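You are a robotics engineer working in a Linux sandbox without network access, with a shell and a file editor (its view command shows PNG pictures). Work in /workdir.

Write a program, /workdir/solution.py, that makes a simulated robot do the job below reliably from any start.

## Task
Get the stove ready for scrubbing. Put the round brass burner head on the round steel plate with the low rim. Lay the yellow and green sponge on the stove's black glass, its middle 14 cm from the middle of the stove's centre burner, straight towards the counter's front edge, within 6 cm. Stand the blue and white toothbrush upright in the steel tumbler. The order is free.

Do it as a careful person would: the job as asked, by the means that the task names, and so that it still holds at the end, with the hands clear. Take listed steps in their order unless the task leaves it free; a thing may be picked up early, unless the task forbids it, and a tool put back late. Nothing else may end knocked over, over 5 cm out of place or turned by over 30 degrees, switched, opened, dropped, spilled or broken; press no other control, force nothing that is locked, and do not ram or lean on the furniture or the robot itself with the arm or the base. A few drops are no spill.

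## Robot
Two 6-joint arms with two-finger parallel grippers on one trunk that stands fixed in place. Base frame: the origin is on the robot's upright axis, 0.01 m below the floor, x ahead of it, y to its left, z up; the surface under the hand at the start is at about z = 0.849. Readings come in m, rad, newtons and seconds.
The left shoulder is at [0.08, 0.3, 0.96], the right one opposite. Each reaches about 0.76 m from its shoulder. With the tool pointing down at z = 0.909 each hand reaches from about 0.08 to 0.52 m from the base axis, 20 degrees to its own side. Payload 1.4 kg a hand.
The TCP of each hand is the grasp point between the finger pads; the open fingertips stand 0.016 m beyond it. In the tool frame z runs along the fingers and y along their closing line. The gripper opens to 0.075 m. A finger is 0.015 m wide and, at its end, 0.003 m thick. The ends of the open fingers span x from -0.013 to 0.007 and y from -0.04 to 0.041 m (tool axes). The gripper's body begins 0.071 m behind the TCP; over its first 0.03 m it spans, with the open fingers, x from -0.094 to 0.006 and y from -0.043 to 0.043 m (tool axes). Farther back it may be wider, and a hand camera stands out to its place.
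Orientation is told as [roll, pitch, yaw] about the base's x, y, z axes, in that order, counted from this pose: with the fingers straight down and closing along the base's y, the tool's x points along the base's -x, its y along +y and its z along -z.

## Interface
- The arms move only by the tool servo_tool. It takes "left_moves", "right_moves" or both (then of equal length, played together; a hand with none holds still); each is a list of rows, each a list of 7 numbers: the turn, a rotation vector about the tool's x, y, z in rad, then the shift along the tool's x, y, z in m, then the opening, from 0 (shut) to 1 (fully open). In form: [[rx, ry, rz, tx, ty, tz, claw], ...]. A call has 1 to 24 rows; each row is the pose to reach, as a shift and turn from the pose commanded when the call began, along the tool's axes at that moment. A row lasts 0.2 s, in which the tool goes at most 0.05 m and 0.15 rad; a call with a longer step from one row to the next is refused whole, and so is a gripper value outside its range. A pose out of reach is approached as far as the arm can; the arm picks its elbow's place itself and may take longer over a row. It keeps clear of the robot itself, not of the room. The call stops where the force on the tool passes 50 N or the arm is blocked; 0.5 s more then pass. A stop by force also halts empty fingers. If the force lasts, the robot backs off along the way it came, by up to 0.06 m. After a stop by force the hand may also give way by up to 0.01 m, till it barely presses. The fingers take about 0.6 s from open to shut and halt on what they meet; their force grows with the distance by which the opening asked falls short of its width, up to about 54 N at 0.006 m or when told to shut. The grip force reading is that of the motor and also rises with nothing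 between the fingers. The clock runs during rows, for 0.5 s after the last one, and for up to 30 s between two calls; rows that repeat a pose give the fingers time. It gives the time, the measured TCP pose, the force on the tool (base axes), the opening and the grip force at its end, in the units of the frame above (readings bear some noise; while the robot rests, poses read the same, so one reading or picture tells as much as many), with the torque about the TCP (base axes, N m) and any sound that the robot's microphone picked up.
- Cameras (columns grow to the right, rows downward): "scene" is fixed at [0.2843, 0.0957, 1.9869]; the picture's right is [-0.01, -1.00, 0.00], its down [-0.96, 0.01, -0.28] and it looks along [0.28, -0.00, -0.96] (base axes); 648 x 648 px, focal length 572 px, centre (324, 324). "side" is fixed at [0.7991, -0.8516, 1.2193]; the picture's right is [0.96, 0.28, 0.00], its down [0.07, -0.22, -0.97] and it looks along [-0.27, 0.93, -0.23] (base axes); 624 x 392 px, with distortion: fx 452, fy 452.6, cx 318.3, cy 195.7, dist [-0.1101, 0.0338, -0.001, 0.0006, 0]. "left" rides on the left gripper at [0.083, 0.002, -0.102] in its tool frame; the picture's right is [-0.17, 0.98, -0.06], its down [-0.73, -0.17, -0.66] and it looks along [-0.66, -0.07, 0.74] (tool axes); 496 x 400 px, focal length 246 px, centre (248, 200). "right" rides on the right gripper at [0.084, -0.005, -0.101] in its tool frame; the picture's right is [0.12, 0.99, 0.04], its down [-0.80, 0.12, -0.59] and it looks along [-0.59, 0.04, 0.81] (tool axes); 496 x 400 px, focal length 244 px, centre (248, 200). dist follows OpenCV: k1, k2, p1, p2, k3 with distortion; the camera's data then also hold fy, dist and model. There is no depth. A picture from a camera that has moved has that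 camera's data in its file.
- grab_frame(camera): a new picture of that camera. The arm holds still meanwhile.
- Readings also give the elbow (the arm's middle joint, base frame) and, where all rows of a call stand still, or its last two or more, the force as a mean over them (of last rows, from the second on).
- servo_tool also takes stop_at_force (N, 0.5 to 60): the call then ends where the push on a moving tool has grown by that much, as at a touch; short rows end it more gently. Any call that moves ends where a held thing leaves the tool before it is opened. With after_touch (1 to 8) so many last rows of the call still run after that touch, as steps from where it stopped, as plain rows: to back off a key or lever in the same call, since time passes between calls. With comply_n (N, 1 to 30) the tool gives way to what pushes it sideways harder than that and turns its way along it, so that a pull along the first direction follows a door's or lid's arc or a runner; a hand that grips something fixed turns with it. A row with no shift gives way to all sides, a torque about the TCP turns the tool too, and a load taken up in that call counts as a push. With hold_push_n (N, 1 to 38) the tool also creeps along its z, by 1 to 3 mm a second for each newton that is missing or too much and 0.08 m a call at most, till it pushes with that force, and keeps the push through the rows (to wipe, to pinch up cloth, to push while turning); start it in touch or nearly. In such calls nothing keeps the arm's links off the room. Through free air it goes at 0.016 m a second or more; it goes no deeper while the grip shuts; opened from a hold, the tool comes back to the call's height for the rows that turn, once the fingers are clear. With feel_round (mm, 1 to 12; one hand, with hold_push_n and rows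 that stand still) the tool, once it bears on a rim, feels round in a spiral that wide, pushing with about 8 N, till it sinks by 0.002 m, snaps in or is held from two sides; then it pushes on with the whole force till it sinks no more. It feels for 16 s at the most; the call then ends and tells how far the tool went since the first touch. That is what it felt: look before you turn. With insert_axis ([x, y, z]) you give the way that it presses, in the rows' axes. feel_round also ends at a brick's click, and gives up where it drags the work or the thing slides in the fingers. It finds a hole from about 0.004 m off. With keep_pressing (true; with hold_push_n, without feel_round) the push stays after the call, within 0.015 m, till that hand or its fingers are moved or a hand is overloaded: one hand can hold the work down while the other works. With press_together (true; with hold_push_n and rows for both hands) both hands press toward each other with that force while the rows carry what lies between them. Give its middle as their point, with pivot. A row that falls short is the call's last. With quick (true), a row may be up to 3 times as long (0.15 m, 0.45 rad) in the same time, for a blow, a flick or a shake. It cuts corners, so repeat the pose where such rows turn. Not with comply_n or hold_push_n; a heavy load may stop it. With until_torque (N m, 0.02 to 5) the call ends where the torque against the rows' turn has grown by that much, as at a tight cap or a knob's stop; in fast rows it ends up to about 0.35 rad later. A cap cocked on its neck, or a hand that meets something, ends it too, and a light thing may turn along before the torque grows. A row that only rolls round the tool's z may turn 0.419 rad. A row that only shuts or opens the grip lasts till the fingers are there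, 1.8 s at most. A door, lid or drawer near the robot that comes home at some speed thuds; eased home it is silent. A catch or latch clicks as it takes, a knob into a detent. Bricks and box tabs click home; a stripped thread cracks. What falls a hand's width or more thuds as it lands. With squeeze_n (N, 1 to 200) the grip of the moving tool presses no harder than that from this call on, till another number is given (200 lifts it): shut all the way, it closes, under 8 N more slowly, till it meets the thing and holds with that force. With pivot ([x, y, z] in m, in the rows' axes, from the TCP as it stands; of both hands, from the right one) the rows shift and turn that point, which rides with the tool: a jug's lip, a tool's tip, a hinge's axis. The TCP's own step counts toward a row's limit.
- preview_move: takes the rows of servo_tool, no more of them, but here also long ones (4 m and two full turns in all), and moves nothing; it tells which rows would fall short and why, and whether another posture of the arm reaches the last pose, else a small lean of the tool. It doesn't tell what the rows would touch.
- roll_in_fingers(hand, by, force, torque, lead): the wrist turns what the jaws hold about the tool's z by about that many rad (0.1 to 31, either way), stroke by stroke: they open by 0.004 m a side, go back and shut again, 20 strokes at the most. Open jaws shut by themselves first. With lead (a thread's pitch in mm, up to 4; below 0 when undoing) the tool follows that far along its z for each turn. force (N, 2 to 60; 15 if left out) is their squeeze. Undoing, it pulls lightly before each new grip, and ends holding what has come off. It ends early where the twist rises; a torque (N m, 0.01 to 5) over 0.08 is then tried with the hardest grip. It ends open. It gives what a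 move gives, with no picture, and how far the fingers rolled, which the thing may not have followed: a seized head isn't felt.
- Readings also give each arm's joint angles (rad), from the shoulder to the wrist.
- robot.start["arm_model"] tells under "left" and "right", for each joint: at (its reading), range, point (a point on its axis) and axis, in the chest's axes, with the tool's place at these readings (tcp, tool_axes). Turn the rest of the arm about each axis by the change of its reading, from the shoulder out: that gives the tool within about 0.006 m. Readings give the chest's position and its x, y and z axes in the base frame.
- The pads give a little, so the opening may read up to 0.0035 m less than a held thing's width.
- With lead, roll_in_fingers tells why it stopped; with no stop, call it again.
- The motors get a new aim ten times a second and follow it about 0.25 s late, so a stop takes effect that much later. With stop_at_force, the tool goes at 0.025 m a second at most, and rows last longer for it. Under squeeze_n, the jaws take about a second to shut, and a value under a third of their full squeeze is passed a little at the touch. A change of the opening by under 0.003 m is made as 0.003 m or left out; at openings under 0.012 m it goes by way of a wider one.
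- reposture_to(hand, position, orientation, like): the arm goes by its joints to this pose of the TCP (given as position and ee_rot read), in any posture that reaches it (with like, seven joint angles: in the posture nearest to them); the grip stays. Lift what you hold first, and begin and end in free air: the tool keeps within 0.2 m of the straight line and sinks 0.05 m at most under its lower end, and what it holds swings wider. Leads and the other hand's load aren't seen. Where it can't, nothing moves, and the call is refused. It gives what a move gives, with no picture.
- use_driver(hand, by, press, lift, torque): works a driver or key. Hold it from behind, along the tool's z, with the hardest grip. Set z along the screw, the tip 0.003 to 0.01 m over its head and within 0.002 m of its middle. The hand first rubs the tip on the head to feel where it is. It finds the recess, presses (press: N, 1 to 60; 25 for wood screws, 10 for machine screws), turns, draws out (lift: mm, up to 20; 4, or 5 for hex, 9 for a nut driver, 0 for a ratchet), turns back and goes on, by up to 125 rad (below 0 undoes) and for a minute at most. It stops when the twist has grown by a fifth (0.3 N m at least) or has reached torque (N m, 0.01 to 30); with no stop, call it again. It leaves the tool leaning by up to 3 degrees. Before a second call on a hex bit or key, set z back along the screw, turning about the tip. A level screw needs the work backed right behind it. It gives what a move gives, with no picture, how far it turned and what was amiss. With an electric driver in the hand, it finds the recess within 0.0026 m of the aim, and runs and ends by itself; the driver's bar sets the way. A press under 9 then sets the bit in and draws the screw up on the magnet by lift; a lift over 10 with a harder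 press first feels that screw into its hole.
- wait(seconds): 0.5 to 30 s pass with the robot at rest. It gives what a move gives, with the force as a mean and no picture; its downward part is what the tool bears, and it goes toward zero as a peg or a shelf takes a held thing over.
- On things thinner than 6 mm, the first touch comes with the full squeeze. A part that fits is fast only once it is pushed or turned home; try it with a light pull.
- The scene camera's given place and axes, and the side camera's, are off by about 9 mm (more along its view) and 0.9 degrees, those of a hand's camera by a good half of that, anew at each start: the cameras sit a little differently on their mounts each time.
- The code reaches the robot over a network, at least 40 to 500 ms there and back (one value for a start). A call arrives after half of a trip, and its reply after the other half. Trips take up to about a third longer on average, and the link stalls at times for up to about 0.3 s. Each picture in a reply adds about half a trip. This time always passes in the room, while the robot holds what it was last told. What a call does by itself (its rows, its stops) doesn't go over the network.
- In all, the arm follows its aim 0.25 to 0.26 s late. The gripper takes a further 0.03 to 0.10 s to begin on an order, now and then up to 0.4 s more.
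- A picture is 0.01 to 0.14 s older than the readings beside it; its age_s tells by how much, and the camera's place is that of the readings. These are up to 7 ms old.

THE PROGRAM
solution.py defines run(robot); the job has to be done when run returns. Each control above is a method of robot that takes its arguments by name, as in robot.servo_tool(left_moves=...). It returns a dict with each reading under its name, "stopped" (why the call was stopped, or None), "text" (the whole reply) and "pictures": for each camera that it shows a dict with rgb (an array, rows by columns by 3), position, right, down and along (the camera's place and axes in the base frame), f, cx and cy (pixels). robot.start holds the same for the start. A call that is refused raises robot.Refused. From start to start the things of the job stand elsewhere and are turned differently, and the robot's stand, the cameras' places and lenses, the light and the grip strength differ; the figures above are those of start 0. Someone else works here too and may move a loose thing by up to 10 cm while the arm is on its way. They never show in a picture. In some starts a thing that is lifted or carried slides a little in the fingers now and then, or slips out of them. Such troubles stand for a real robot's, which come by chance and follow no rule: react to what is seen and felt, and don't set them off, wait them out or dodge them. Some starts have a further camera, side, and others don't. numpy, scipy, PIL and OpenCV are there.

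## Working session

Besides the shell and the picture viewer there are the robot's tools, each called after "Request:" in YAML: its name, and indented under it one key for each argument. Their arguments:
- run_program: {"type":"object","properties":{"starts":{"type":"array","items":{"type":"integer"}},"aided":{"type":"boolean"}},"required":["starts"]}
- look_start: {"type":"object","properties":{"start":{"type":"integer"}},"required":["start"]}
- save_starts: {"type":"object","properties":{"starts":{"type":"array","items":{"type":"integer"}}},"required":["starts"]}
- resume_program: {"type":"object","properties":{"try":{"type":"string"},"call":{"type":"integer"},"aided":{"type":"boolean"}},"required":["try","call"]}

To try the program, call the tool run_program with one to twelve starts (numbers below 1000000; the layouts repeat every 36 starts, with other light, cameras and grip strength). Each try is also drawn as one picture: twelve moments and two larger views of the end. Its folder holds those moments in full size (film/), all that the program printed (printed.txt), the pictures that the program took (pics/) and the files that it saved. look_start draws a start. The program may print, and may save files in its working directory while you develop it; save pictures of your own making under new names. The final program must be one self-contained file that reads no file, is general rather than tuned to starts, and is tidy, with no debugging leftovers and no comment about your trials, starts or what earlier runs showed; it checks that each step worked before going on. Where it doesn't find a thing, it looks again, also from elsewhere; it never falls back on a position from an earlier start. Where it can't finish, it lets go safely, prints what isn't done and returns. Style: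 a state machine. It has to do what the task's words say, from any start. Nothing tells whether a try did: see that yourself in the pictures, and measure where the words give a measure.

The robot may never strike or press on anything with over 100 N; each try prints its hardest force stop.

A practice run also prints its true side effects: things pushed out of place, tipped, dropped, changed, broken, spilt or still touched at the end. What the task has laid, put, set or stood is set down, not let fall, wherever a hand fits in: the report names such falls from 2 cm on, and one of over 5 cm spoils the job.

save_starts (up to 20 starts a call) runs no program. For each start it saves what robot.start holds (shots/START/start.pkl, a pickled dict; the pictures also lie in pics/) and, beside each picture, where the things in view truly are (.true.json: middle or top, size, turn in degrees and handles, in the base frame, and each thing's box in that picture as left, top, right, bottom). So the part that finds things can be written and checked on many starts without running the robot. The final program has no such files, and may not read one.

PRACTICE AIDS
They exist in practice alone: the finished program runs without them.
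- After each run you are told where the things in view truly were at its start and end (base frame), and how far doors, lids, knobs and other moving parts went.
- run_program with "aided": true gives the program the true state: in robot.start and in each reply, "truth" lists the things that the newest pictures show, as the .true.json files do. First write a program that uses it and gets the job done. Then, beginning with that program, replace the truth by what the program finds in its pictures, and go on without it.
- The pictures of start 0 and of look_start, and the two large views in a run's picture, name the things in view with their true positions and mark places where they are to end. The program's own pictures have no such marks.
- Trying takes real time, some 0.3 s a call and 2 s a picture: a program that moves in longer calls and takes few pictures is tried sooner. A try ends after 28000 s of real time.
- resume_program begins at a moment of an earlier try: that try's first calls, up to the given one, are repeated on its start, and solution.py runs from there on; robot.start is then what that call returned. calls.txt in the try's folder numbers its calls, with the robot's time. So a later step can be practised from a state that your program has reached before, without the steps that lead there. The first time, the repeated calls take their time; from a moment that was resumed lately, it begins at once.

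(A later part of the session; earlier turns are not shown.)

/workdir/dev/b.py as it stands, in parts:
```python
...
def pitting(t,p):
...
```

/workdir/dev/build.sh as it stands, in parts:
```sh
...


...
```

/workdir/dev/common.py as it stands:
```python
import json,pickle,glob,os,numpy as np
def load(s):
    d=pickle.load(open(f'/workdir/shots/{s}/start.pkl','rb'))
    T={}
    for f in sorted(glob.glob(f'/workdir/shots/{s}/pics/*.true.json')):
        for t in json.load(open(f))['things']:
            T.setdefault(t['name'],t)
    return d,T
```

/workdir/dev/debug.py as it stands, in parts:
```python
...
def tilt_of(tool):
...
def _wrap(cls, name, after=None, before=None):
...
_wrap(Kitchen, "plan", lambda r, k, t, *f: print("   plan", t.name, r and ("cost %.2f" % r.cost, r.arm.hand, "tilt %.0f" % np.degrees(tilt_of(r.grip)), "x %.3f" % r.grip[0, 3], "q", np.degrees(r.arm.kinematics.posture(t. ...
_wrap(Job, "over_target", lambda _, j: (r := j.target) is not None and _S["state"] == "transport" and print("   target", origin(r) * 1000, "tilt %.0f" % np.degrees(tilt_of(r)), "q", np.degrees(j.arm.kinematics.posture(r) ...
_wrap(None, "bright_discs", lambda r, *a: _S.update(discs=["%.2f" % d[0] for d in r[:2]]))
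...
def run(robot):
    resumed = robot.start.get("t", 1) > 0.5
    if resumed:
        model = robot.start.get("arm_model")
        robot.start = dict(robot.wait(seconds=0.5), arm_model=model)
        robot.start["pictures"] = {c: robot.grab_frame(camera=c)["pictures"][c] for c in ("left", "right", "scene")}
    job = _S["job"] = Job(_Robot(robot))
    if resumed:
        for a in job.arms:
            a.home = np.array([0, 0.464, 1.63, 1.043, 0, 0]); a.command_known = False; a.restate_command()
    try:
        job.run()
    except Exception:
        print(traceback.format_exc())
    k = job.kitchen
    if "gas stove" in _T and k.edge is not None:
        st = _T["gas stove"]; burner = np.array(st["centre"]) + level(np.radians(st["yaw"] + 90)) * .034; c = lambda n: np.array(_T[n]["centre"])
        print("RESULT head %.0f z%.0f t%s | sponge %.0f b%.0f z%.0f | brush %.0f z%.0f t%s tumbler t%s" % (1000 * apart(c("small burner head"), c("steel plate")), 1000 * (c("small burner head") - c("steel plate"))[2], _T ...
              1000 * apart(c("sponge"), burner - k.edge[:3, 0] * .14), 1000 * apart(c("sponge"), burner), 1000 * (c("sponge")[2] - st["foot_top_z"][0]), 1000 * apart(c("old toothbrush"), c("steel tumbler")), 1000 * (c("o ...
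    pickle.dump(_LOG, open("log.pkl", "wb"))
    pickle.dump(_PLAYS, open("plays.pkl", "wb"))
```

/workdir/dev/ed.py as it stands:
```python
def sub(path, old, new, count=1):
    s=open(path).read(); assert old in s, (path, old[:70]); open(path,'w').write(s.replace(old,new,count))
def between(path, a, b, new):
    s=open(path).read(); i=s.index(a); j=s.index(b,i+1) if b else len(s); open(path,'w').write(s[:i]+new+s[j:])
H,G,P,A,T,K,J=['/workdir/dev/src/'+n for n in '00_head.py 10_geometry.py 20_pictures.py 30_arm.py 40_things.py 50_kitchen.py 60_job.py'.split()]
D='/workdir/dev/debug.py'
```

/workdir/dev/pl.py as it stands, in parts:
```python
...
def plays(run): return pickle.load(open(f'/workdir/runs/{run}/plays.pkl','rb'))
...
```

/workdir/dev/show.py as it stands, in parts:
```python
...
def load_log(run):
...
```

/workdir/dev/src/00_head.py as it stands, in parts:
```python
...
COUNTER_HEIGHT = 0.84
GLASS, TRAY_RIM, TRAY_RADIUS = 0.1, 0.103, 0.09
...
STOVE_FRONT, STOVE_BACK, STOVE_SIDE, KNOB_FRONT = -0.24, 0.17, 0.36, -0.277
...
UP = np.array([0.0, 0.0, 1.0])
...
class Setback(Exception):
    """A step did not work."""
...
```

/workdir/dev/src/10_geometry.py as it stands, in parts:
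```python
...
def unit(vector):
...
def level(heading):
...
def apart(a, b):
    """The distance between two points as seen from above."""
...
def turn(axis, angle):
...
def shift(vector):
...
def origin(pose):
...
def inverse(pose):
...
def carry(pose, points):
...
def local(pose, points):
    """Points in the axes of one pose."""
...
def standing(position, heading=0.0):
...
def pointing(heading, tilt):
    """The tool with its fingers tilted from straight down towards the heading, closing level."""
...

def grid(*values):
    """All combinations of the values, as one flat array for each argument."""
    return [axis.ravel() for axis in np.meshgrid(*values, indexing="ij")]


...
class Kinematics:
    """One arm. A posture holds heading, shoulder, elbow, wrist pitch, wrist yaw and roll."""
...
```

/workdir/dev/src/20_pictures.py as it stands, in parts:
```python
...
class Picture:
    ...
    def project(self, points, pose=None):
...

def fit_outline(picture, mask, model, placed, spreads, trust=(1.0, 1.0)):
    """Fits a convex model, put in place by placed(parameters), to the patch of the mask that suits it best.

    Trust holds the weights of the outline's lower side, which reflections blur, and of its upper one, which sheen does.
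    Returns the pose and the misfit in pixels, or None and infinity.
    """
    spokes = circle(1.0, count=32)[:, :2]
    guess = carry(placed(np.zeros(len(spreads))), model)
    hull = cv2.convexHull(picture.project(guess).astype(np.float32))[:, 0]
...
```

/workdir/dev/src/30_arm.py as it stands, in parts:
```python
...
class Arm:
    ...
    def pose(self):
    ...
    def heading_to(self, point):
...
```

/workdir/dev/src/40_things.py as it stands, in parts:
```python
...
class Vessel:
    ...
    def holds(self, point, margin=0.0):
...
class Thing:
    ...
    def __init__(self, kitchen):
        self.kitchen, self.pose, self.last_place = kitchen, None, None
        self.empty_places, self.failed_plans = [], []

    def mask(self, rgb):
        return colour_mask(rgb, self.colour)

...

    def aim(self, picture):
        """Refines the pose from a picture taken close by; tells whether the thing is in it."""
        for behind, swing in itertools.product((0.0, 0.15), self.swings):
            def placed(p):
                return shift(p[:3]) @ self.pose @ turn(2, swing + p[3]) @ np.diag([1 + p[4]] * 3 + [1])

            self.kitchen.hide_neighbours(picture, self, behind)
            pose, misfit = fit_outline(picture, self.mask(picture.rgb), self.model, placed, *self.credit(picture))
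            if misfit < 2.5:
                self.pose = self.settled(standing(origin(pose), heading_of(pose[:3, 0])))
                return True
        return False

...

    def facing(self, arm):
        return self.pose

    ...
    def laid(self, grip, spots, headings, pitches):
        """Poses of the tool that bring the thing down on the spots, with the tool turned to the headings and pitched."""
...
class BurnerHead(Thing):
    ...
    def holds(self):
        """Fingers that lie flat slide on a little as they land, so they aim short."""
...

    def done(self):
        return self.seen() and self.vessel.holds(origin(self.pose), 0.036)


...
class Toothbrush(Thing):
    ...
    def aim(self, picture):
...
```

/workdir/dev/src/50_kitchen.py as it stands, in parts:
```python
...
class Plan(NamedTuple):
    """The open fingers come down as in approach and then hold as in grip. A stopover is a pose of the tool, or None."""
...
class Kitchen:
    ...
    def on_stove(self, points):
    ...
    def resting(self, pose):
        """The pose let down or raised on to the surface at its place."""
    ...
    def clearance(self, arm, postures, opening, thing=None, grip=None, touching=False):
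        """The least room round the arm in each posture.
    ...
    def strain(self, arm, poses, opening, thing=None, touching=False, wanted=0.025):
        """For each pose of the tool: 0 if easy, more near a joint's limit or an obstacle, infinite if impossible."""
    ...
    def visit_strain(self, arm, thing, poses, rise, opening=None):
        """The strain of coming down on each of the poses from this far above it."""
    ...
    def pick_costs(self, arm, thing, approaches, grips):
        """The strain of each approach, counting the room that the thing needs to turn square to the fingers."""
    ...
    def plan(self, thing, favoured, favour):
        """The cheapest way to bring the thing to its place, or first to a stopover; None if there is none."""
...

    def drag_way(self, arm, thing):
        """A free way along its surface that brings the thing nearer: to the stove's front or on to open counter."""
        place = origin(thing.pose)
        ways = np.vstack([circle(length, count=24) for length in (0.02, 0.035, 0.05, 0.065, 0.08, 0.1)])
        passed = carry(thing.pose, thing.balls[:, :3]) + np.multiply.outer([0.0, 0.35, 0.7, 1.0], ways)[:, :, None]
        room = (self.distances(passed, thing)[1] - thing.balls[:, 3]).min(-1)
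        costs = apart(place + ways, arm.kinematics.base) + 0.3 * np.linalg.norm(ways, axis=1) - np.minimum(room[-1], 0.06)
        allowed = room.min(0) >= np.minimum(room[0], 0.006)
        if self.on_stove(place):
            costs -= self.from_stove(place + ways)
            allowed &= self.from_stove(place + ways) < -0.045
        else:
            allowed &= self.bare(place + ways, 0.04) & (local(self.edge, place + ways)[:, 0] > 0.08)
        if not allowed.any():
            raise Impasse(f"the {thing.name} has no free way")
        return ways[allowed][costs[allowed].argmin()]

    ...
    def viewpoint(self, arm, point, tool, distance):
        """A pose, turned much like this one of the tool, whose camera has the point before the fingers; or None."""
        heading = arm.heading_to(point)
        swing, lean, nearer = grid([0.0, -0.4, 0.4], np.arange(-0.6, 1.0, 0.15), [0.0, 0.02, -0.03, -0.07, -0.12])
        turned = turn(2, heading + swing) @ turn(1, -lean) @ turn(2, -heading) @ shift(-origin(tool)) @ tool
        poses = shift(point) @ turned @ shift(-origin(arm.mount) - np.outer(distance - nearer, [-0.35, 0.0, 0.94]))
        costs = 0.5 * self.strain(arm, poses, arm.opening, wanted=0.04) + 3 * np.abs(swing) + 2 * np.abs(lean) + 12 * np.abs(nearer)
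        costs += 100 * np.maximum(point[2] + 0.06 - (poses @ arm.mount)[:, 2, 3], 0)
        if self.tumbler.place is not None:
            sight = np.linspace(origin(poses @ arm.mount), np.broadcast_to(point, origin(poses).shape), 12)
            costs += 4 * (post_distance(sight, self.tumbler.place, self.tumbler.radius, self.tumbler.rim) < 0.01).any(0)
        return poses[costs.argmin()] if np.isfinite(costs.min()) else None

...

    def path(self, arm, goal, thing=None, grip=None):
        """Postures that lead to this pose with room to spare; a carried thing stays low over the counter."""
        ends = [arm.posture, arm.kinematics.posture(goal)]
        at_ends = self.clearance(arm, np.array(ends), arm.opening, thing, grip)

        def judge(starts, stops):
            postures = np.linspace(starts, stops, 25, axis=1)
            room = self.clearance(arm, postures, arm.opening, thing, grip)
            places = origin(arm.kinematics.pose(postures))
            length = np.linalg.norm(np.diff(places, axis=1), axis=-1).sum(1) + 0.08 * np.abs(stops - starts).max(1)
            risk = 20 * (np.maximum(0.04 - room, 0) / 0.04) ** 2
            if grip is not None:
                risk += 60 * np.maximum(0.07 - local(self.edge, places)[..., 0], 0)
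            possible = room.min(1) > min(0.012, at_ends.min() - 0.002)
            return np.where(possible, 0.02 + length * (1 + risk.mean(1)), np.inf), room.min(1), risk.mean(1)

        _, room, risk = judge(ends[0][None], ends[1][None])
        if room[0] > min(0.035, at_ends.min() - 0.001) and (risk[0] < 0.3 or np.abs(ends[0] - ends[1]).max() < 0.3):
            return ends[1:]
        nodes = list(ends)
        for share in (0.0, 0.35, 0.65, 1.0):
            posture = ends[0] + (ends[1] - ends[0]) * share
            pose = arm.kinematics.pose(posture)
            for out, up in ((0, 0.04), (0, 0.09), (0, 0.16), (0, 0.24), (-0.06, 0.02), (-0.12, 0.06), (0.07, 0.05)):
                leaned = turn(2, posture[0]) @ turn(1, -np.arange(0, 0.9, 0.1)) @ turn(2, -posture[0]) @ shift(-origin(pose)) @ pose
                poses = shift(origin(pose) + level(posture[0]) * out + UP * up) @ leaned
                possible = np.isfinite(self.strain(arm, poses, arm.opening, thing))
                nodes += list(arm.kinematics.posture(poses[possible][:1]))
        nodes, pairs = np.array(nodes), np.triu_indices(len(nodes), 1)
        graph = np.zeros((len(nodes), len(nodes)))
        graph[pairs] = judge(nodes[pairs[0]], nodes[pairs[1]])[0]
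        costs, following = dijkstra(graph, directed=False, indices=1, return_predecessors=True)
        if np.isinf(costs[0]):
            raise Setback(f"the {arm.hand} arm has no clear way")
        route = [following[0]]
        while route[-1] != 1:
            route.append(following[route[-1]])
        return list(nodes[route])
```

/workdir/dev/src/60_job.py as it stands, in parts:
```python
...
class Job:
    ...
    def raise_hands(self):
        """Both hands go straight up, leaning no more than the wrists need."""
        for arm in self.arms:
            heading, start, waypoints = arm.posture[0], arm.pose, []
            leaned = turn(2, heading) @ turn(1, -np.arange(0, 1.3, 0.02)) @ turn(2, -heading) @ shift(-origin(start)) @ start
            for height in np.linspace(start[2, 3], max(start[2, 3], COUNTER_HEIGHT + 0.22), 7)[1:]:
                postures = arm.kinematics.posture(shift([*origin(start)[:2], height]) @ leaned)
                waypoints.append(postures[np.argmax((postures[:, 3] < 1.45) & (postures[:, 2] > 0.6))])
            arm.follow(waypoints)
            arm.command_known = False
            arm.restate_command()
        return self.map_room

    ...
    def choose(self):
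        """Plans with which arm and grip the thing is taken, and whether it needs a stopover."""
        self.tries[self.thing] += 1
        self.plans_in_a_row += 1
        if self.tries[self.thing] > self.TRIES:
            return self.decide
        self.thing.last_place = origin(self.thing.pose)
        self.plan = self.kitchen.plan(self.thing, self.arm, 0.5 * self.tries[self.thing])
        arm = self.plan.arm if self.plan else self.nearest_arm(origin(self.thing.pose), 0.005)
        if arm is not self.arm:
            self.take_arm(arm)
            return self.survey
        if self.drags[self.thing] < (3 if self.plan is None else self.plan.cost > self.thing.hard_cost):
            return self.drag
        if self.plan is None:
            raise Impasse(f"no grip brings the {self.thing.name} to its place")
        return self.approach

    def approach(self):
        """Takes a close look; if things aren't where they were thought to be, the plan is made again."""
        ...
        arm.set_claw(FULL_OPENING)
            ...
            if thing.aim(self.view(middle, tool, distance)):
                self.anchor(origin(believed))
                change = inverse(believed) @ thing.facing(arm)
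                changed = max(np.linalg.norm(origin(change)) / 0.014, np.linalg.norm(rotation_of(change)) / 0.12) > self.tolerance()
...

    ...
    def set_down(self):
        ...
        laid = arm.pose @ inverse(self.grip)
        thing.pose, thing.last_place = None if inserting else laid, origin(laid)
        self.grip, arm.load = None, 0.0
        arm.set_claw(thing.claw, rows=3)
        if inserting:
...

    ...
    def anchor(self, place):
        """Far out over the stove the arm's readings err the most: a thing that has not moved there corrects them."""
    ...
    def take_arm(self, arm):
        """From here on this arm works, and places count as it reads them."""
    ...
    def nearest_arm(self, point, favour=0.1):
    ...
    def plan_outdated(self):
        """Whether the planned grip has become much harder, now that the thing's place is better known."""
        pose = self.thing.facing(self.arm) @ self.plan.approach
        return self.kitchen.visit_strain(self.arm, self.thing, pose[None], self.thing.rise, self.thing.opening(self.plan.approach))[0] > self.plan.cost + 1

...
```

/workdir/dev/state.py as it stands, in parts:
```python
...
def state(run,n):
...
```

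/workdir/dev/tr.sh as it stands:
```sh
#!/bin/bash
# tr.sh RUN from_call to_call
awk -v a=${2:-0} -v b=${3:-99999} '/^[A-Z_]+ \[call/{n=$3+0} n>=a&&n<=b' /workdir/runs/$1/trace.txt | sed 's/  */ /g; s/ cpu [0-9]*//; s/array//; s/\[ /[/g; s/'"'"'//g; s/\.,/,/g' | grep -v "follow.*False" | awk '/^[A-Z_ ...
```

```bash
cd /workdir/dev && cat lib.py && cat > c.py <<'E'
from state import *
from pl import plays
import glob,time
np.set_printoptions(formatter={'float':lambda v:'%.0f'%v},linewidth=200)
seen=set()
for run in sorted(glob.glob('../runs/01[89]*_start*')+glob.glob('../runs/02[1-7]*_start*'))[::-1]:
    run=run.split('/')[-1]; s=int(run.split('start')[1])%36
    if s in seen or s not in (1,7,14,19,20,23,28,31,32,33): continue
    try: P=plays(run)
    except Exception: continue
    I=[i for i,p in enumerate(P) if p['state']=='transport' and p['thing']=='toothbrush' and P[i-1]['state']=='grasp']
    if not I: continue
    i=I[-1]; e=next((k for k in range(i,len(P)) if P[k]['state']!='transport'),None)
    if P[e]['state']!='set_down': continue
    seen.add(s); j=state(run,P[i]['n']); a=next(a for a in j.arms if a.hand==P[i]['hand'])
    a.kinematics=Kinematics(P[i]['true_base']); a.offsets=P[i]['offsets']; a.reading=P[i-1]['reading']; a.opening=.008
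    grip=next(x for x in load_log(run) if x['n']>=P[i]['n'])['grip']; k=j.kitchen; t=time.time()
    W=[a.posture]+k.path(a,a.kinematics.pose(P[e-1]['reading']+a.offsets),k.brush,grip); t=time.time()-t
    F=np.concatenate([np.linspace(x,y,30) for x,y in zip(W,W[1:])]); L=local(k.edge,origin(a.kinematics.pose(F)@inverse(grip)))
    print(run,len(W),'%.1fs'%t,'inward at h=4,6,9,12,16,20:',np.array([L[np.argmax(L[:,2]>h),0] for h in (.04,.06,.09,.12,.16,.2)])*100,'len %.2f'%np.linalg.norm(np.diff(L,axis=0),axis=1).sum(),'room %.3f'%k.clearance(a,F,.008,k.brush,grip).min())
E
python3 c.py
```

```text
import glob
from common import *
from mont import mont
exec(''.join(open(f).read() for f in sorted(glob.glob('/workdir/dev/src/*.py'))))
np.set_printoptions(precision=3,suppress=True,linewidth=200)

def tilt_of(tool): return np.arctan2(-tool[..., 2, 0], -tool[..., 2, 2])
def slant_of(plan): return "s%.0f l%.0f" % (np.degrees(wrap(heading_of(plan.approach[:3, 1]) - heading_of(plan.grip[:3, 1]))), np.degrees(np.arcsin(plan.approach[2, 1])))
027_start100 4 0.7s inward at h=4,6,9,12,16,20: [3 4 5 7 9 11] len 0.30 room 0.026
022_start59 5 0.6s inward at h=4,6,9,12,16,20: [5 4 3 5 8 11] len 0.32 room 0.028
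022_start43 4 0.7s inward at h=4,6,9,12,16,20: [3 4 5 5 6 7] len 0.38 room 0.027
022_start37 4 0.7s inward at h=4,6,9,12,16,20: [7 8 9 10 12 17] len 0.32 room 0.026
019_start33 4 0.7s inward at h=4,6,9,12,16,20: [5 7 9 10 15 17] len 0.34 room 0.027
019_start32 5 0.6s inward at h=4,6,9,12,16,20: [6 6 7 8 9 10] len 0.28 room 0.028
019_start31 4 0.7s inward at h=4,6,9,12,16,20: [5 6 7 7 8 15] len 0.33 room 0.027
018_start20 4 0.6s inward at h=4,6,9,12,16,20: [5 6 8 10 11 13] len 0.35 room 0.026
018_start19 5 0.7s inward at h=4,6,9,12,16,20: [4 6 8 9 11 15] len 0.33 room 0.029
```

```bash
cd /workdir/dev && cat > e.py <<'E'
from ed import *
between(K,'    def path(self, arm, goal',None,'''    def path(self, arm, goal, thing=None, grip=None):
        """Postures that lead to this pose with room to spare.

        A carried thing stays over the counter: the higher it is, the farther from the edge.
        """
        ends = np.array([arm.posture, arm.kinematics.posture(goal)])
        at_ends = self.clearance(arm, ends, arm.opening, thing, grip).min()

        def judge(starts, stops):
            postures = np.linspace(starts, stops, 25, axis=1)
            room = self.clearance(arm, postures, arm.opening, thing, grip)
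            places = origin(arm.kinematics.pose(postures))
            length = np.linalg.norm(np.diff(places, axis=1), axis=-1).sum(1) + 0.08 * np.abs(stops - starts).max(1)
            risk = 20 * (np.maximum(0.04 - room, 0) / 0.04) ** 2
            if grip is not None:
                inward, _, height = np.moveaxis(local(self.edge, places), -1, 0)
                risk += 20 * np.maximum(1 - inward / np.minimum(0.03 + 0.8 * height, 0.16), 0)
            possible = room.min(1) > min(0.012, at_ends - 0.002)
            return np.where(possible, 0.02 + length * (1 + risk.mean(1)), np.inf), room.min(1), risk.mean(1)

        _, room, risk = judge(ends[:1], ends[1:])
        if room[0] > min(0.035, at_ends - 0.001) and (risk[0] < 0.3 or np.abs(ends[0] - ends[1]).max() < 0.3):
            return ends[1:]
        nodes = np.vstack([ends, *self.detours(arm, ends, thing)])
        graph, pairs = np.zeros((len(nodes), len(nodes))), np.triu_indices(len(nodes), 1)
        graph[pairs] = judge(nodes[pairs[0]], nodes[pairs[1]])[0]
        costs, following = dijkstra(graph, directed=False, indices=1, return_predecessors=True)
        if np.isinf(costs[0]):
            raise Setback(f"the {arm.hand} arm has no clear way")
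        route = [following[0]]
        while route[-1] != 1:
            route.append(following[route[-1]])
        return nodes[route]

    def detours(self, arm, ends, thing):
        """Yields free postures round the direct way between two postures."""
        for share in (0.0, 0.35, 0.65, 1.0):
            posture = ends[0] + (ends[1] - ends[0]) * share
            leaning = leaned(arm.kinematics.pose(posture), posture[0], np.arange(0, 0.9, 0.1))
            offsets = [UP * up for up in (0.04, 0.09, 0.16, 0.24)]
            offsets += [level(posture[0]) * out + UP * up for out, up in ((-0.06, 0.02), (-0.12, 0.06), (0.07, 0.05))]
            if share == 0:
                offsets += [self.edge[:3, :3] @ [inward, side, 0.02] for inward in (0.04, 0.09) for side in (-0.05, 0, 0.05)]
            for offset in offsets:
                poses = shift(offset) @ leaning
                yield from arm.kinematics.posture(poses[np.isfinite(self.strain(arm, poses, arm.opening, thing))][:1])
''')
sub(G,'def grid(*values):','''def leaned(pose, heading, angles):
    """The tool tipped about its TCP, its fingers swinging towards the heading by each of the angles."""
    place = standing(origin(pose), heading)
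    return place @ turn(1, -angles) @ inverse(place) @ pose


def grid(*values):''')
sub(J,'''            heading, start, waypoints = arm.posture[0], arm.pose, []
            leaned = turn(2, heading) @ turn(1, -np.arange(0, 1.3, 0.02)) @ turn(2, -heading) @ shift(-origin(start)) @ start
            for height in np.linspace(start[2, 3], max(start[2, 3], COUNTER_HEIGHT + 0.22), 7)[1:]:
                postures = arm.kinematics.posture(shift([*origin(start)[:2], height]) @ leaned)
''','''            leaning, waypoints = leaned(arm.pose, arm.posture[0], np.arange(0, 1.3, 0.02)), []
            for height in np.linspace(0, max(0, COUNTER_HEIGHT + 0.22 - arm.pose[2, 3]), 7)[1:]:
                postures = arm.kinematics.posture(shift(UP * height) @ leaning)
''')
sub(K,'''        heading = arm.heading_to(point)
        swing, lean, nearer''','''        swing, lean, nearer''')
sub(K,"turned = turn(2, heading + swing) @ turn(1, -lean) @ turn(2, -heading) @ shift(-origin(tool)) @ tool","turned = turn(2, swing) @ leaned(shift(-origin(tool)) @ tool, arm.heading_to(point), lean)")
E
python3 e.py && python3 c.py
```

```text
027_start100 3 1.1s inward at h=4,6,9,12,16,20: [-44 -44 -44 -44 -44 -44] len 0.55 room -0.076
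022_start59 4 0.8s inward at h=4,6,9,12,16,20: [-21 -21 -21 -21 -21 -21] len 0.36 room -0.007
022_start43 4 1.0s inward at h=4,6,9,12,16,20: [-21 -21 -21 -21 -21 -21] len 0.49 room 0.004
022_start37 4 0.8s inward at h=4,6,9,12,16,20: [-32 -32 -32 -32 -32 -32] len 0.24 room -0.104
019_start33 4 1.0s inward at h=4,6,9,12,16,20: [-35 -35 -35 -35 -35 -35] len 0.38 room 0.047
019_start32 3 0.9s inward at h=4,6,9,12,16,20: [-34 -34 -34 -34 -34 -34] len 0.27 room -0.078
019_start31 3 1.0s inward at h=4,6,9,12,16,20: [-37 -37 -37 -37 -37 -37] len 0.17 room -0.083
018_start20 4 1.0s inward at h=4,6,9,12,16,20: [-22 -21 -22 -22 -22 -22] len 0.36 room -0.160
018_start19 2 0.9s inward at h=4,6,9,12,16,20: [-23 -23 -23 -23 -23 -23] len 0.28 room -0.059
```

```bash
cd /workdir/dev && sed -i 's/W=\[a.posture\]+k.path(\(.*\)); t=/W=[a.posture,*k.path(\1)]; t=/' c.py && python3 c.py
```

```text
027_start100 4 1.0s inward at h=4,6,9,12,16,20: [5 7 9 11 13 15] len 0.60 room 0.026
022_start59 5 0.7s inward at h=4,6,9,12,16,20: [5 5 6 7 9 16] len 0.40 room 0.021
022_start43 5 0.9s inward at h=4,6,9,12,16,20: [4 7 10 12 14 16] len 0.49 room 0.017
022_start37 5 0.8s inward at h=4,6,9,12,16,20: [9 11 12 13 14 15] len 0.36 room 0.016
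019_start33 5 1.0s inward at h=4,6,9,12,16,20: [6 9 12 14 17 19] len 0.37 room 0.027
019_start32 4 0.8s inward at h=4,6,9,12,16,20: [6 7 8 8 11 18] len 0.41 room 0.016
019_start31 4 0.9s inward at h=4,6,9,12,16,20: [6 9 13 15 18 21] len 0.35 room 0.027
018_start20 5 1.0s inward at h=4,6,9,12,16,20: [6 10 12 14 16 17] len 0.37 room 0.026
018_start19 3 0.9s inward at h=4,6,9,12,16,20: [5 6 9 10 12 13] len 0.36 room 0.029
```

```bash
cd /workdir/dev && cat > e.py <<'E'
from ed import *
sub(K,"risk = 20 * (np.maximum(0.04 - room, 0) / 0.04) ** 2","risk = 100 * (np.maximum(0.045 - room, 0) / 0.045) ** 4")
sub(K,"risk += 20 * np.maximum(1 - inward","risk += 12 * np.maximum(1 - inward")
E
python3 e.py; sed -i "s/p\['thing'\]=='toothbrush'/p['thing']==sys.argv[1]/; s/k\.brush/j.thing/g; s/a.opening=.008/a.opening=P[i]['opening']/; s/F,.008/F,a.opening/" c.py; python3 c.py toothbrush; python3 c.py sponge;  python3 c.py "burner head"
```

```text
027_start100 4 1.1s inward at h=4,6,9,12,16,20: [5 7 9 11 13 15] len 0.46 room 0.026
022_start59 4 0.8s inward at h=4,6,9,12,16,20: [5 4 3 5 8 11] len 0.26 room 0.025
022_start43 5 0.9s inward at h=4,6,9,12,16,20: [4 7 9 11 13 15] len 0.62 room 0.022
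022_start37 6 0.9s inward at h=4,6,9,12,16,20: [7 8 10 12 15 15] len 0.32 room 0.025
019_start33 5 1.0s inward at h=4,6,9,12,16,20: [6 9 12 14 17 19] len 0.37 room 0.027
019_start32 5 0.8s inward at h=4,6,9,12,16,20: [6 6 7 8 11 18] len 0.41 room 0.028
019_start31 4 1.0s inward at h=4,6,9,12,16,20: [6 9 13 15 18 21] len 0.35 room 0.027
018_start20 4 1.1s inward at h=4,6,9,12,16,20: [6 9 12 14 15 17] len 0.37 room 0.026
018_start19 5 1.0s inward at h=4,6,9,12,16,20: [4 6 8 9 11 15] len 0.33 room 0.029
027_start100 3 1.0s inward at h=4,6,9,12,16,20: [14 15 16 17 14 14] len 0.32 room 0.034
022_start59 3 0.9s inward at h=4,6,9,12,16,20: [19 21 24 26 29 18] len 0.33 room 0.037
022_start43 4 0.6s inward at h=4,6,9,12,16,20: [21 16 19 21 21 21] len 0.33 room 0.009
022_start37 4 0.8s inward at h=4,6,9,12,16,20: [12 13 15 20 34 12] len 0.28 room 0.037
019_start33 4 0.9s inward at h=4,6,9,12,16,20: [20 22 25 27 35 18] len 0.32 room 0.031
019_start32 4 0.7s inward at h=4,6,9,12,16,20: [20 16 18 19 21 21] len 0.36 room 0.025
019_start31 3 0.9s inward at h=4,6,9,12,16,20: [11 14 18 22 10 10] len 0.32 room 0.038
018_start20 4 0.8s inward at h=4,6,9,12,16,20: [8 17 21 25 34 8] len 0.42 room 0.035
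018_start19 3 0.8s inward at h=4,6,9,12,16,20: [12 16 22 27 11 11] len 0.37 room 0.036
027_start100 3 1.0s inward at h=4,6,9,12,16,20: [37 37 37 37 37 37] len 0.31 room 0.035
022_start59 3 0.7s inward at h=4,6,9,12,16,20: [43 43 43 43 43 43] len 0.39 room 0.039
022_start43 4 1.0s inward at h=4,6,9,12,16,20: [36 36 36 36 36 36] len 0.42 room 0.019
022_start37 4 0.6s inward at h=4,6,9,12,16,20: [32 32 32 32 32 32] len 0.34 room 0.020
019_start33 4 0.6s inward at h=4,6,9,12,16,20: [41 41 41 41 41 41] len 0.42 room 0.028
019_start32 4 0.9s inward at h=4,6,9,12,16,20: [36 36 36 36 37 36] len 0.41 room 0.027
019_start31 3 0.7s inward at h=4,6,9,12,16,20: [37 37 37 37 34 37] len 0.41 room 0.029
018_start20 3 0.6s inward at h=4,6,9,12,16,20: [44 44 44 44 44 44] len 0.36 room 0.030
018_start19 3 0.6s inward at h=4,6,9,12,16,20: [42 42 42 42 42 42] len 0.42 room 0.027
```

```bash
cd /workdir/dev && cat > e.py <<'E'
from ed import *
sub(P,'def fit_outline(','''def pitting(picture, corners):
    """How clearly the convex body with these corners shows twenty small dark holes."""
    hull = cv2.convexHull(picture.project(corners).astype(np.int32))
    inside = cv2.erode(cv2.fillConvexPoly(np.zeros_like(picture.hidden), hull, 1), np.ones((7, 7)))
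    dy, dx = np.gradient(np.log(cv2.GaussianBlur(picture.grey, (0, 0), 0.6) + 15))
    (dyy, dxy), dxx = np.gradient(dy), np.gradient(dx, axis=1)
    hollowness = ((dxx + dyy) / 2 - np.hypot((dxx - dyy) / 2, dxy)) * inside
    return np.sort(hollowness[hollowness >= cv2.dilate(hollowness, np.ones((3, 3)))])[-20]


def fit_outline(''')
sub(T,'''        self.empty_places, self.failed_plans = [], []

    def mask''','''        self.empty_places, self.failed_plans = [], []
        self.tumbled = self.overturned = False

    def mask''')
sub(T,'''    def facing(self, arm):
        return standing(''','''    def aim(self, picture):
        """After a tumble, a steep view also tells whether the flame holes are on top."""
        if not super().aim(picture):
            return False
        view = origin(picture.pose) - origin(self.pose)
        if self.tumbled and unit(view)[2] > 0.57 and np.linalg.norm(view) < 0.28:
            self.tumbled, self.overturned = False, pitting(picture, carry(self.pose, self.model)) < 0.055
        return True

    def facing(self, arm):
        return standing(''')
sub(T,"return self.seen() and self.vessel.holds(origin(self.pose), 0.036)","return self.seen() and self.vessel.holds(origin(self.pose), 0.036) and not (self.tumbled or self.overturned)")
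sub(K,'    def drag_way(','''    def turning_plan(self, arm):
        """A plan that turns the head well past its edge and lets it settle face up; None if there is none.

        Only at the stove's front, where the camera can hang down, does the hand have room to turn that far.
        """
        head, best = self.head, None
        grips = head.grip(0.0, *grid(np.arange(16) * np.pi / 8, np.radians(np.arange(-39, -14, 3))))
        picks = self.pick_costs(arm, head, grips[:, None], grips)[:, 0]
        inward, sideways, swing, pitch = grid([0.05, 0.06], [-0.14, -0.12, -0.09, 0.09, 0.12, 0.14],
                                              np.arange(-0.9, 1.0, 0.3), np.radians(np.arange(104, 125, 4)))
        spots = carry(self.stove, np.c_[STOVE_FRONT + inward, sideways, GLASS + 0 * inward])
        for index in np.flatnonzero(picks < picks.min() + 5):
            poses = head.laid(grips[index], spots, arm.heading_to(spots) + swing, pitch)
            costs = picks[index] + self.visit_strain(arm, head, poses, head.rise) + 20 * apart(spots, arm.kinematics.base)
            costs += 50 * (pitch.max() - pitch) ** 2
            if costs.min() < (best.cost if best else np.inf):
                best = Plan(costs.min(), arm, grips[index], grips[index], poses[costs.argmin()])
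        return best

    def drag_way(''')
E
python3 e.py; cat > c2.py <<'E'
from state import *
import glob,time
np.set_printoptions(formatter={'float':lambda v:'%.0f'%v},linewidth=200)
seen=set()
for run in sorted(glob.glob('../runs/01[6-9]*_start*')+glob.glob('../runs/02[1-27]*_start*'))[::-1]:
    run=run.split('/')[-1]; s=int(run.split('start')[1])%36
    if s in seen or s%2: continue
    try: j=state(run,36)
    except Exception: continue
    seen.add(s); k=j.kitchen; k.head.pose=k.resting(shift(k.plate.place)); out=[]
    for a in j.arms:
        p=k.turning_plan(a)
        out.append(p and 'c%.0f t%.0f>%.0f y%.0f'%(p.cost,np.degrees(tilt_of(p.grip)),np.degrees(tilt_of(p.stopover)),100*local(k.stove,origin(p.stopover))[1]))
    print(s,*out,end=' | ')
E
time python3 c2.py
```

```text
28 c15 t-21>91 y-14 None | 22 None c19 t-21>95 y-14 | 6 c17 t-21>95 y9 None | 2 c14 t-21>95 y-9 None | 16 c16 t-21>95 y14 c18 t-21>95 y-14 | 8 c18 t-27>93 y12 None | 4 c16 t-21>95 y9 None | 0 c17 t-21>95 y14 None | 34 None c14 t-21>95 y-12 | 32 c15 t-21>95 y9 None | 30 c15 t-21>95 y9 None | 20 c17 t-21>95 y9 None | 26 None c16 t-21>95 y-12 | 24 c16 t-21>95 y-14 None | 18 None c19 t-21>95 y-15 | 14 c15 t-21>95 y-9 None | 
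real	0m12.690s
user	0m12.395s
sys	0m0.378s
```

```bash
cd /workdir/dev && cat > e.py <<'E'
from ed import *
between(T,'''        view = origin(picture.pose) - origin(self.pose)
''','        return True','''        view = origin(picture.pose) - origin(self.pose)
        steep = unit(view)[2] > 0.57 and np.linalg.norm(view) < 0.28
        if self.tumbled and not self.kitchen.on_stove(origin(self.pose)) and (steep or self.on_plate()):
            self.tumbled, self.overturned = False, steep and pitting(picture, carry(self.pose, self.model)) < 0.055
''')
sub(T,'''    def done(self):
        return self.seen() and self.vessel.holds(origin(self.pose), 0.036) and not''','''    def on_plate(self):
        return self.seen() and self.vessel.holds(origin(self.pose), 0.036)

    def done(self):
        return self.on_plate() and not''')
between(K,'    def turning_plan(','    def drag_way(','''    def turning_plan(self):
        """A plan that turns the head well past its edge and lets it settle face up; None if there is none.

        Only at the stove's front, where the camera can hang down, does the hand have room to turn that far.
        """
        head, plans = self.head, []
        grips = head.grip(0.0, *grid(np.arange(16) * np.pi / 8, np.radians(np.arange(-39, -14, 3))))
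        inward, sideways, swing, pitch = grid([0.055, 0.07], [-0.14, -0.12, -0.09, 0.09, 0.12, 0.14],
                                              np.arange(-0.9, 1.0, 0.3), np.radians(np.arange(104, 125, 4)))
        spots = carry(self.stove, np.c_[STOVE_FRONT + inward, sideways, GLASS + 0 * inward])
        for arm in self.arms:
            picks = self.pick_costs(arm, head, grips[:, None], grips)[:, 0]
            for index in np.flatnonzero(picks < picks.min() + 5):
                poses = head.laid(grips[index], spots, arm.heading_to(spots) + swing, pitch)
                costs = picks[index] + self.visit_strain(arm, head, poses, head.rise)
                costs += 20 * apart(spots, arm.kinematics.base) - 100 * inward + 50 * (pitch.max() - pitch) ** 2
                plans.append(Plan(costs.min(), arm, grips[index], grips[index], poses[costs.argmin()]))
        return min((plan for plan in plans if np.isfinite(plan.cost)), key=lambda plan: plan.cost, default=None)

''')
sub(J,'''        self.plan = self.kitchen.plan(self.thing, self.arm, 0.5 * self.tries[self.thing])
''','''        self.plan = self.kitchen.turning_plan() if self.thing.overturned and self.tries[self.thing] < 16 else None
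        self.thing.overturned = self.plan is not None
        self.plan = self.plan or self.kitchen.plan(self.thing, self.arm, 0.5 * self.tries[self.thing])
''')
sub(J,'''        if self.drags[self.thing] < (3 if self.plan is None else self.plan.cost > self.thing.hard_cost):
''','''        if self.thing.overturned:
            return self.approach
        if self.drags[self.thing] < (3 if self.plan is None else self.plan.cost > self.thing.hard_cost):
''')
sub(J,'''                self.anchor(origin(believed))
''','''                if thing.done():
                    return self.survey
                self.anchor(origin(believed))
''')
sub(J,'''        thing.pose, thing.last_place = None if inserting else laid, origin(laid)
''','''        thing.pose, thing.last_place = None if inserting else laid, origin(laid)
        thing.tumbled, thing.overturned = thing.tumbled or thing.overturned, False
''')
sub(J,'''                self.grip, arm.load = None, 0.0
        if arm is not None:''','''                self.thing.tumbled, self.thing.overturned = True, False
                self.grip, arm.load = None, 0.0
        if arm is not None:''')
sub(J,'''        pose = self.thing.facing(self.arm) @ self.plan.approach
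        return self.kitchen.visit''','''        if self.thing.overturned and self.plan.stopover is None:
            return True
        pose = self.thing.facing(self.arm) @ self.plan.approach
        return self.kitchen.visit''')
sub(D,'''    try:
        job.run()''','''        job.kitchen.head.tumbled = True
    try:
        job.run()''')
sub(D,'''_wrap(Job, "over_target"''','''_wrap(None, "pitting", lambda r, *a: print("   pitting %.3f" % r))
_wrap(Kitchen, "turning_plan", lambda r, k: print("   turning", r and ("cost %.2f" % r.cost, r.arm.hand, "tilt %.0f > %.0f" % (np.degrees(tilt_of(r.grip)), np.degrees(tilt_of(r.stopover))), origin(r.stopover) * 1000)))
_wrap(Job, "over_target"''')
E
python3 e.py; ./build.sh dev; ./tr.sh 022_start41 45 62 | cut -c1-250
```

```text
TRANS 49: target [431.9 124.6 867.2] tilt 40 q [-27. 12. 124. 3. 1. 1.] room 0.022; !call 50 servo_tool stopped in row 12 (left hand): the held thing left the tool; the commanded pose is now the measured one [heard: thud, stopped in row 12 (left hand
RECOV 50:
SURVE 53: found plate [0.7 -2.9] tumbler [-2. -3.6] | burner err [1.8 -4. -4.4] tilt 180/0 | sponge err [3. -2.7 -3.9] | toothb err [-1. -3.9 -3.9] yaw -3;
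CHOOS 55: plan burner head (cost 2.51, left, tilt 39, x -0.005, q, ([-5, 35, 92, 16, -12, -16.]), skew 17 lean 0, stop, None);
APPRO 55: aim True misfit 0.25 scale 1.004 err [-4.9 -3.8 5.7] tilt 180/0;
ALIGN 59: settle 0 miss [-0.2 -0.3 0.5]; aim True misfit 0.37 scale 0.999 err [-0.9 -3.5 1.2] tilt 180/0; settle 1 miss [-2.1 -0.4 1.2]; aim True misfit 0.43 scale 1.000 err [-0.3 -3.1 1.2] tilt 180/0;
```

Request:
resume_program:
  try: "022_start41"
  call: 53
  aided: true

```text
start 41: the program ran to its end; ended at 344 s after 170 calls; force stops 0; side effects: head small tipped; picture: runs/028_start41/film.png
truly, at the start (base frame, m): small burner head middle [0.691, 0.376, 0.961], turned -95.0 degrees; steel plate middle [0.444, 0.114, 0.862], turned 175.0 degrees; sponge middle [0.456, 0.437, 0.865]; gas stove middle [0.846, 0.364, 0.906], turned -95.0 degrees; old toothbrush middle [0.343, -0.197, 0.857], turned 59.0 degrees; steel tumbler middle [0.483, -0.149, 0.895], turned -77.0 degrees; medium burner knob middle [0.623, 0.313, 0.909], turned to 0.0 degrees (shut 0.0, open 170.0); top stove unit pan drawer middle [0.569, 0.25, 0.729], slid to 0.0 (shut 0.0, open 0.475); small burner knob middle [0.628, 0.379, 0.909], turned to 0.0 degrees (shut 0.0, open 170.0); pan support middle [0.587, -0.479, 0.875], turned -104.0 degrees; large burner knob middle [0.633, 0.444, 0.909], turned to 0.0 degrees (shut 0.0, open 170.0); lighter button middle [0.55, -0.64, 0.86], slid to -0.0 (shut 0.0, open 0.016); medium burner drip tray middle [0.746, 0.127, 0.947], turned -95.0 degrees; gas lighter middle [0.543, -0.734, 0.86], turned -95.0 degrees; middle stove unit pan drawer middle [0.563, 0.25, 0.494], slid to 0.0 (shut 0.0, open 0.475); pan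 support middle [0.808, -0.165, 0.875], turned -87.0 degrees
truly, at the end (base frame, m): small burner head middle [0.453, 0.109, 0.865], turned 16.0 degrees; steel plate middle [0.444, 0.114, 0.862], turned 175.0 degrees; sponge middle [0.727, 0.371, 0.965]; gas stove middle [0.846, 0.364, 0.906], turned -95.0 degrees; old toothbrush middle [0.504, -0.139, 0.947], turned 34.0 degrees; steel tumbler middle [0.483, -0.149, 0.895], turned -77.0 degrees
truly, parts that move: medium burner knob turns from 0 (shut) to 170 (open) degrees: 0 at the start, 0 to 0.1 on the way, 0.1 at the end; top stove unit pan drawer slides from 0 (shut) to 475 (open) mm: 0 at the start, 0 to 0 on the way, 0 at the end; small burner knob turns from 0 (shut) to 170 (open) degrees: 0 at the start, 0 to 0 on the way, 0 at the end; large burner knob turns from 0 (shut) to 170 (open) degrees: 0 at the start, 0 to 0 on the way, 0 at the end; lighter button slides from 0 (shut) to 16 (open) mm: -0 at the start, -0 to -0 on the way, -0 at the end; middle stove unit pan drawer slides from 0 (shut) to 475 (open) mm: 0 at the start, 0 to 0 on the way, 0 at the end
RESULT head 10 z3 t180 | sponge 13 b153 z116 | brush 23 z98 t81 tumbler t0 | tries 3 1 2
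```

```bash
cd /workdir/dev && W=130 ./tr.sh 028_start41 20 75 | cut -c1-330; python3 show.py 028_start41 list | cut -c1-700
```

```text
SURVE 27: found plate [0.7 -3.2] tumbler [-2. -3.9] | burner err [1.3 -3.8 -4.6] tilt 180/0 | sponge err [3. -3.1 -4.1] | toothb err [-0.5 ;
CHOOS 29: plan burner head (cost 2.74, left, tilt 36, x -0.004, q, ([-7, 41, 78, 33, -25, -39.]), skew 40 lean 0, stop, None);
APPRO 29: aim True misfit 0.28 scale 1.003 err [-2.9 -3.6 2.4] tilt 180/0; pitting 0.025;
CHOOS 33: turning None; plan burner head (cost 1.34, left, tilt 39, x -0.005, q, ([-5, 33, 92, 17, -12, -16.]), skew 17 lean 0, stop, None);
APPRO 33: aim True misfit 0.29 scale 1.000 err [-3.4 -2.1 3.2] tilt 180/0;
ALIGN 37: settle 1 miss [0.9 0. 0.6]; aim True misfit 0.37 scale 1.000 err [-0.7 -1.4 0.9] tilt 180/0;
GRASP 41: touch -2.4 miss [-0.9 0.3 -2.1] z: 889.5/0 883.7/2 879.3/4 875.5/3 871.4/1 869.8/3 869.4/7 869.0/8 869.2/6; shut 1 0.0682 40.5;
TRANS 52: target [442.9 111.8 867.4] tilt 32 q [-28. 20. 110. 18. -0. -0.] room 0.027;
SET_D 54: settle 1 miss [-3.5 -0.7 -1.9]; touch 5.3 miss [6.8 0.3 2.4] z: 893.0/-0 884.3/-2 882.8/-0 878.8/-0 877.1/-0 876.8/2 877.2/-2;
SURVE 64: found plate [0.7 -3.2] tumbler [-2. -3.9] | burner DONE err [0.3 -4.8 -5.6] tilt 180/0 | sponge err [2.8 -3.5 -4.1] | toothb err ;
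CHOOS 66: plan sponge (cost 0.48, left, tilt 45, x 0.008, q, ([28, 17, 118, 15, 35, 45.]), skew 0 lean 0, stop, None);
APPRO 66: aim True misfit 0.30 scale 1.022 err [-1.4 -3.5 0.2];
ALIGN 70: settle 0 miss [-2.4 -0.3 -0.7]; aim True misfit 0.17 scale 1.029 err [0.1 2. -0.6]; settle 1 miss [3.2 -1.3 0.5]; aim True misfit 0.18 scale 1.022 err [-0.6 2.4 -0.8];
GRASP 75: touch -2.5 miss [-2. 0.6 -1.5] z: 902.0/1 897.5/2 894.0/1 890.7/3 886.2/2 882.1/2 877.2/2 873.9/2 869.1/2; shut 1 0.0559 3.9;
[(7, 'map_r', 's'), (9, 'surve', 's'), (10, 'choos', 's'), (13, 'choos', 'l'), (15, 'choos', 'l'), (17, 'choos', 'l'), (19, 'choos', 'l'), (21, 'choos', 'l'), (23, 'choos', 'l'), (25, 'choos', 'l'), (27, 'choos', 'l'), (29, 'surve', 's'), (32, 'appro', 'l'), (33, 'appro', 's'), (36, 'appro', 'l'), (37, 'appro', 's'), (41, 'align', 'l'), (54, 'trans', 's'), (66, 'surve', 's'), (69, 'appro', 'l'), (70, 'appro', 's'), (73, 'align', 'l'), (75, 'align', 'l'), (88, 'trans', 's'), (99, 'surve', 's'), (100, 'choos', 's'), (103, 'choos', 'r'), (105, 'choos', 'r'), (107, 'choos', 'r'), (109, 'choos', 'r'), (111, 'choos', 'r'), (113, 'choos', 'r'), (115, 'choos', 'r'), (117, 'choos', 'r'), (119, 'surve
```

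```bash
cd /workdir/dev && cat > e.py <<'E'
from ed import *
between(T,'''    def aim(self, picture):
        """After a tumble''','    def facing(self, arm):','''    def overturned(self, picture):
        """Whether this close view from above shows the head without its flame holes."""
        return self.aim(picture) and pitting(picture, carry(self.pose, self.model)) < 0.055

''')
sub(T,"self.tumbled = self.overturned = False","self.tumbled = False")
sub(T,"not (self.tumbled or self.overturned)","not self.tumbled")
between(K,'    def turning_plan(','    def drag_way(','''    def turning_plan(self, arm):
        """A plan that turns the head well past its edge and lets it settle face up; None if there is none.

        Only at the stove's front, where the camera can hang down, does the hand have room to turn that far.
        """
        head, plans = self.head, []
        grips = head.grip(0.0, *grid(np.arange(16) * np.pi / 8, np.radians(np.arange(-39, -14, 3))))
        picks = self.pick_costs(arm, head, grips[:, None], grips)[:, 0]
        inward, sideways, swing, pitch = grid([0.055, 0.07], [-0.14, -0.12, -0.09, 0.09, 0.12, 0.14],
                                              np.arange(-0.9, 1.0, 0.3), np.radians(np.arange(104, 125, 4)))
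        spots = carry(self.stove, np.c_[STOVE_FRONT + inward, sideways, GLASS + 0 * inward])
        for index in np.flatnonzero(picks < picks.min() + 5):
            poses = head.laid(grips[index], spots, arm.heading_to(spots) + swing, pitch)
            costs = picks[index] + self.visit_strain(arm, head, poses, head.rise)
            costs += 20 * apart(spots, arm.kinematics.base) - 100 * inward + 50 * (pitch.max() - pitch) ** 2
            plans.append(Plan(costs.min(), arm, grips[index], grips[index], poses[costs.argmin()]))
        return min((plan for plan in plans if np.isfinite(plan.cost)), key=lambda plan: plan.cost, default=None)

''')
between(J,'        self.plan = self.kitchen.turning_plan()','        arm = self.plan.arm if','''        if self.thing is self.kitchen.head and self.thing.on_plate():
            return self.inspect
        self.plan = self.kitchen.plan(self.thing, self.arm, 0.5 * self.tries[self.thing])
''')
sub(J,'''        if self.thing.overturned:
            return self.approach
''','')
sub(J,'''                if thing.done():
                    return self.survey
''','')
sub(J,'''        thing.tumbled, thing.overturned = thing.tumbled or thing.overturned, False
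''','')
sub(J,"self.thing.tumbled, self.thing.overturned = True, False","self.thing.tumbled = True")
sub(J,'''        if self.thing.overturned and self.plan.stopover is None:
            return True
''','')
sub(J,'''    def approach(self):''','''    def inspect(self):
        """The head has tumbled on its way to the plate: if it lies face down, it is taken to be turned over."""
        head, place = self.thing, origin(self.thing.pose)
        self.take_arm(self.nearest_arm(origin(self.kitchen.stove)))
        picture = self.view(place, pointing(self.arm.heading_to(place), 0.1), 0.19)
        self.plan = self.kitchen.turning_plan(self.arm) if head.overturned(picture) and self.tries[head] < 14 else None
        head.tumbled = self.plan is not None
        return self.align if head.tumbled else self.survey

    def approach(self):''')
sub(D,'lambda r, k: print("   turning"','lambda r, *a: print("   turning"')
sub(D,'"drag", ','"drag", "inspect", ')
E
python3 e.py; ./build.sh dev; cat ../runs/028_start41/calls.txt | sed -n '1,3p;120,124p'
```

```text
1 2.2 s servo_tool
2 3.1 s reposture_to
3 5.4 s servo_tool
120 184.4 s servo_tool
121 186.2 s servo_tool
122 192.1 s servo_tool
123 192.3 s grab_frame
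124 198.9 s servo_tool
```

Request:
resume_program:
  try: "022_start41"
  call: 53
  aided: true

```text
start 41: the program ran to its end; ended at 459 s after 234 calls; force stops 0; side effects: none; picture: runs/029_start41/film.png
truly, at the start (base frame, m): small burner head middle [0.691, 0.376, 0.961], turned -95.0 degrees; steel plate middle [0.444, 0.114, 0.862], turned 175.0 degrees; sponge middle [0.456, 0.437, 0.865]; gas stove middle [0.846, 0.364, 0.906], turned -95.0 degrees; old toothbrush middle [0.343, -0.197, 0.857], turned 59.0 degrees; steel tumbler middle [0.483, -0.149, 0.895], turned -77.0 degrees; medium burner knob middle [0.623, 0.313, 0.909], turned to 0.0 degrees (shut 0.0, open 170.0); top stove unit pan drawer middle [0.569, 0.25, 0.729], slid to 0.0 (shut 0.0, open 0.475); small burner knob middle [0.628, 0.379, 0.909], turned to 0.0 degrees (shut 0.0, open 170.0); pan support middle [0.587, -0.479, 0.875], turned -104.0 degrees; large burner knob middle [0.633, 0.444, 0.909], turned to 0.0 degrees (shut 0.0, open 170.0); lighter button middle [0.55, -0.64, 0.86], slid to -0.0 (shut 0.0, open 0.016); medium burner drip tray middle [0.746, 0.127, 0.947], turned -95.0 degrees; gas lighter middle [0.543, -0.734, 0.86], turned -95.0 degrees; middle stove unit pan drawer middle [0.563, 0.25, 0.494], slid to 0.0 (shut 0.0, open 0.475); pan support middle [0.808, -0.165, 0.875], turned -87.0 degrees
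truly, at the end (base frame, m): small burner head middle [0.434, 0.123, 0.865], turned -149.0 degrees; steel plate middle [0.444, 0.114, 0.862], turned 175.0 degrees; sponge middle [0.731, 0.371, 0.965]; gas stove middle [0.846, 0.364, 0.906], turned -95.0 degrees; old toothbrush middle [0.504, -0.139, 0.947], turned 34.0 degrees; steel tumbler middle [0.483, -0.149, 0.895], turned -77.0 degrees
truly, parts that move: medium burner knob turns from 0 (shut) to 170 (open) degrees: 0 at the start, 0 to 0 on the way, 0 at the end; top stove unit pan drawer slides from 0 (shut) to 475 (open) mm: 0 at the start, 0 to 0 on the way, 0 at the end; small burner knob turns from 0 (shut) to 170 (open) degrees: 0 at the start, 0 to 0 on the way, 0 at the end; large burner knob turns from 0 (shut) to 170 (open) degrees: 0 at the start, 0 to 0 on the way, 0 at the end; lighter button slides from 0 (shut) to 16 (open) mm: -0 at the start, -0 to -0 on the way, -0 at the end; middle stove unit pan drawer slides from 0 (shut) to 475 (open) mm: 0 at the start, 0 to 0 on the way, 0 at the end
RESULT head 13 z3 t0 | sponge 9 b149 z116 | brush 23 z98 t78 tumbler t0 | tries 5 1 2
```

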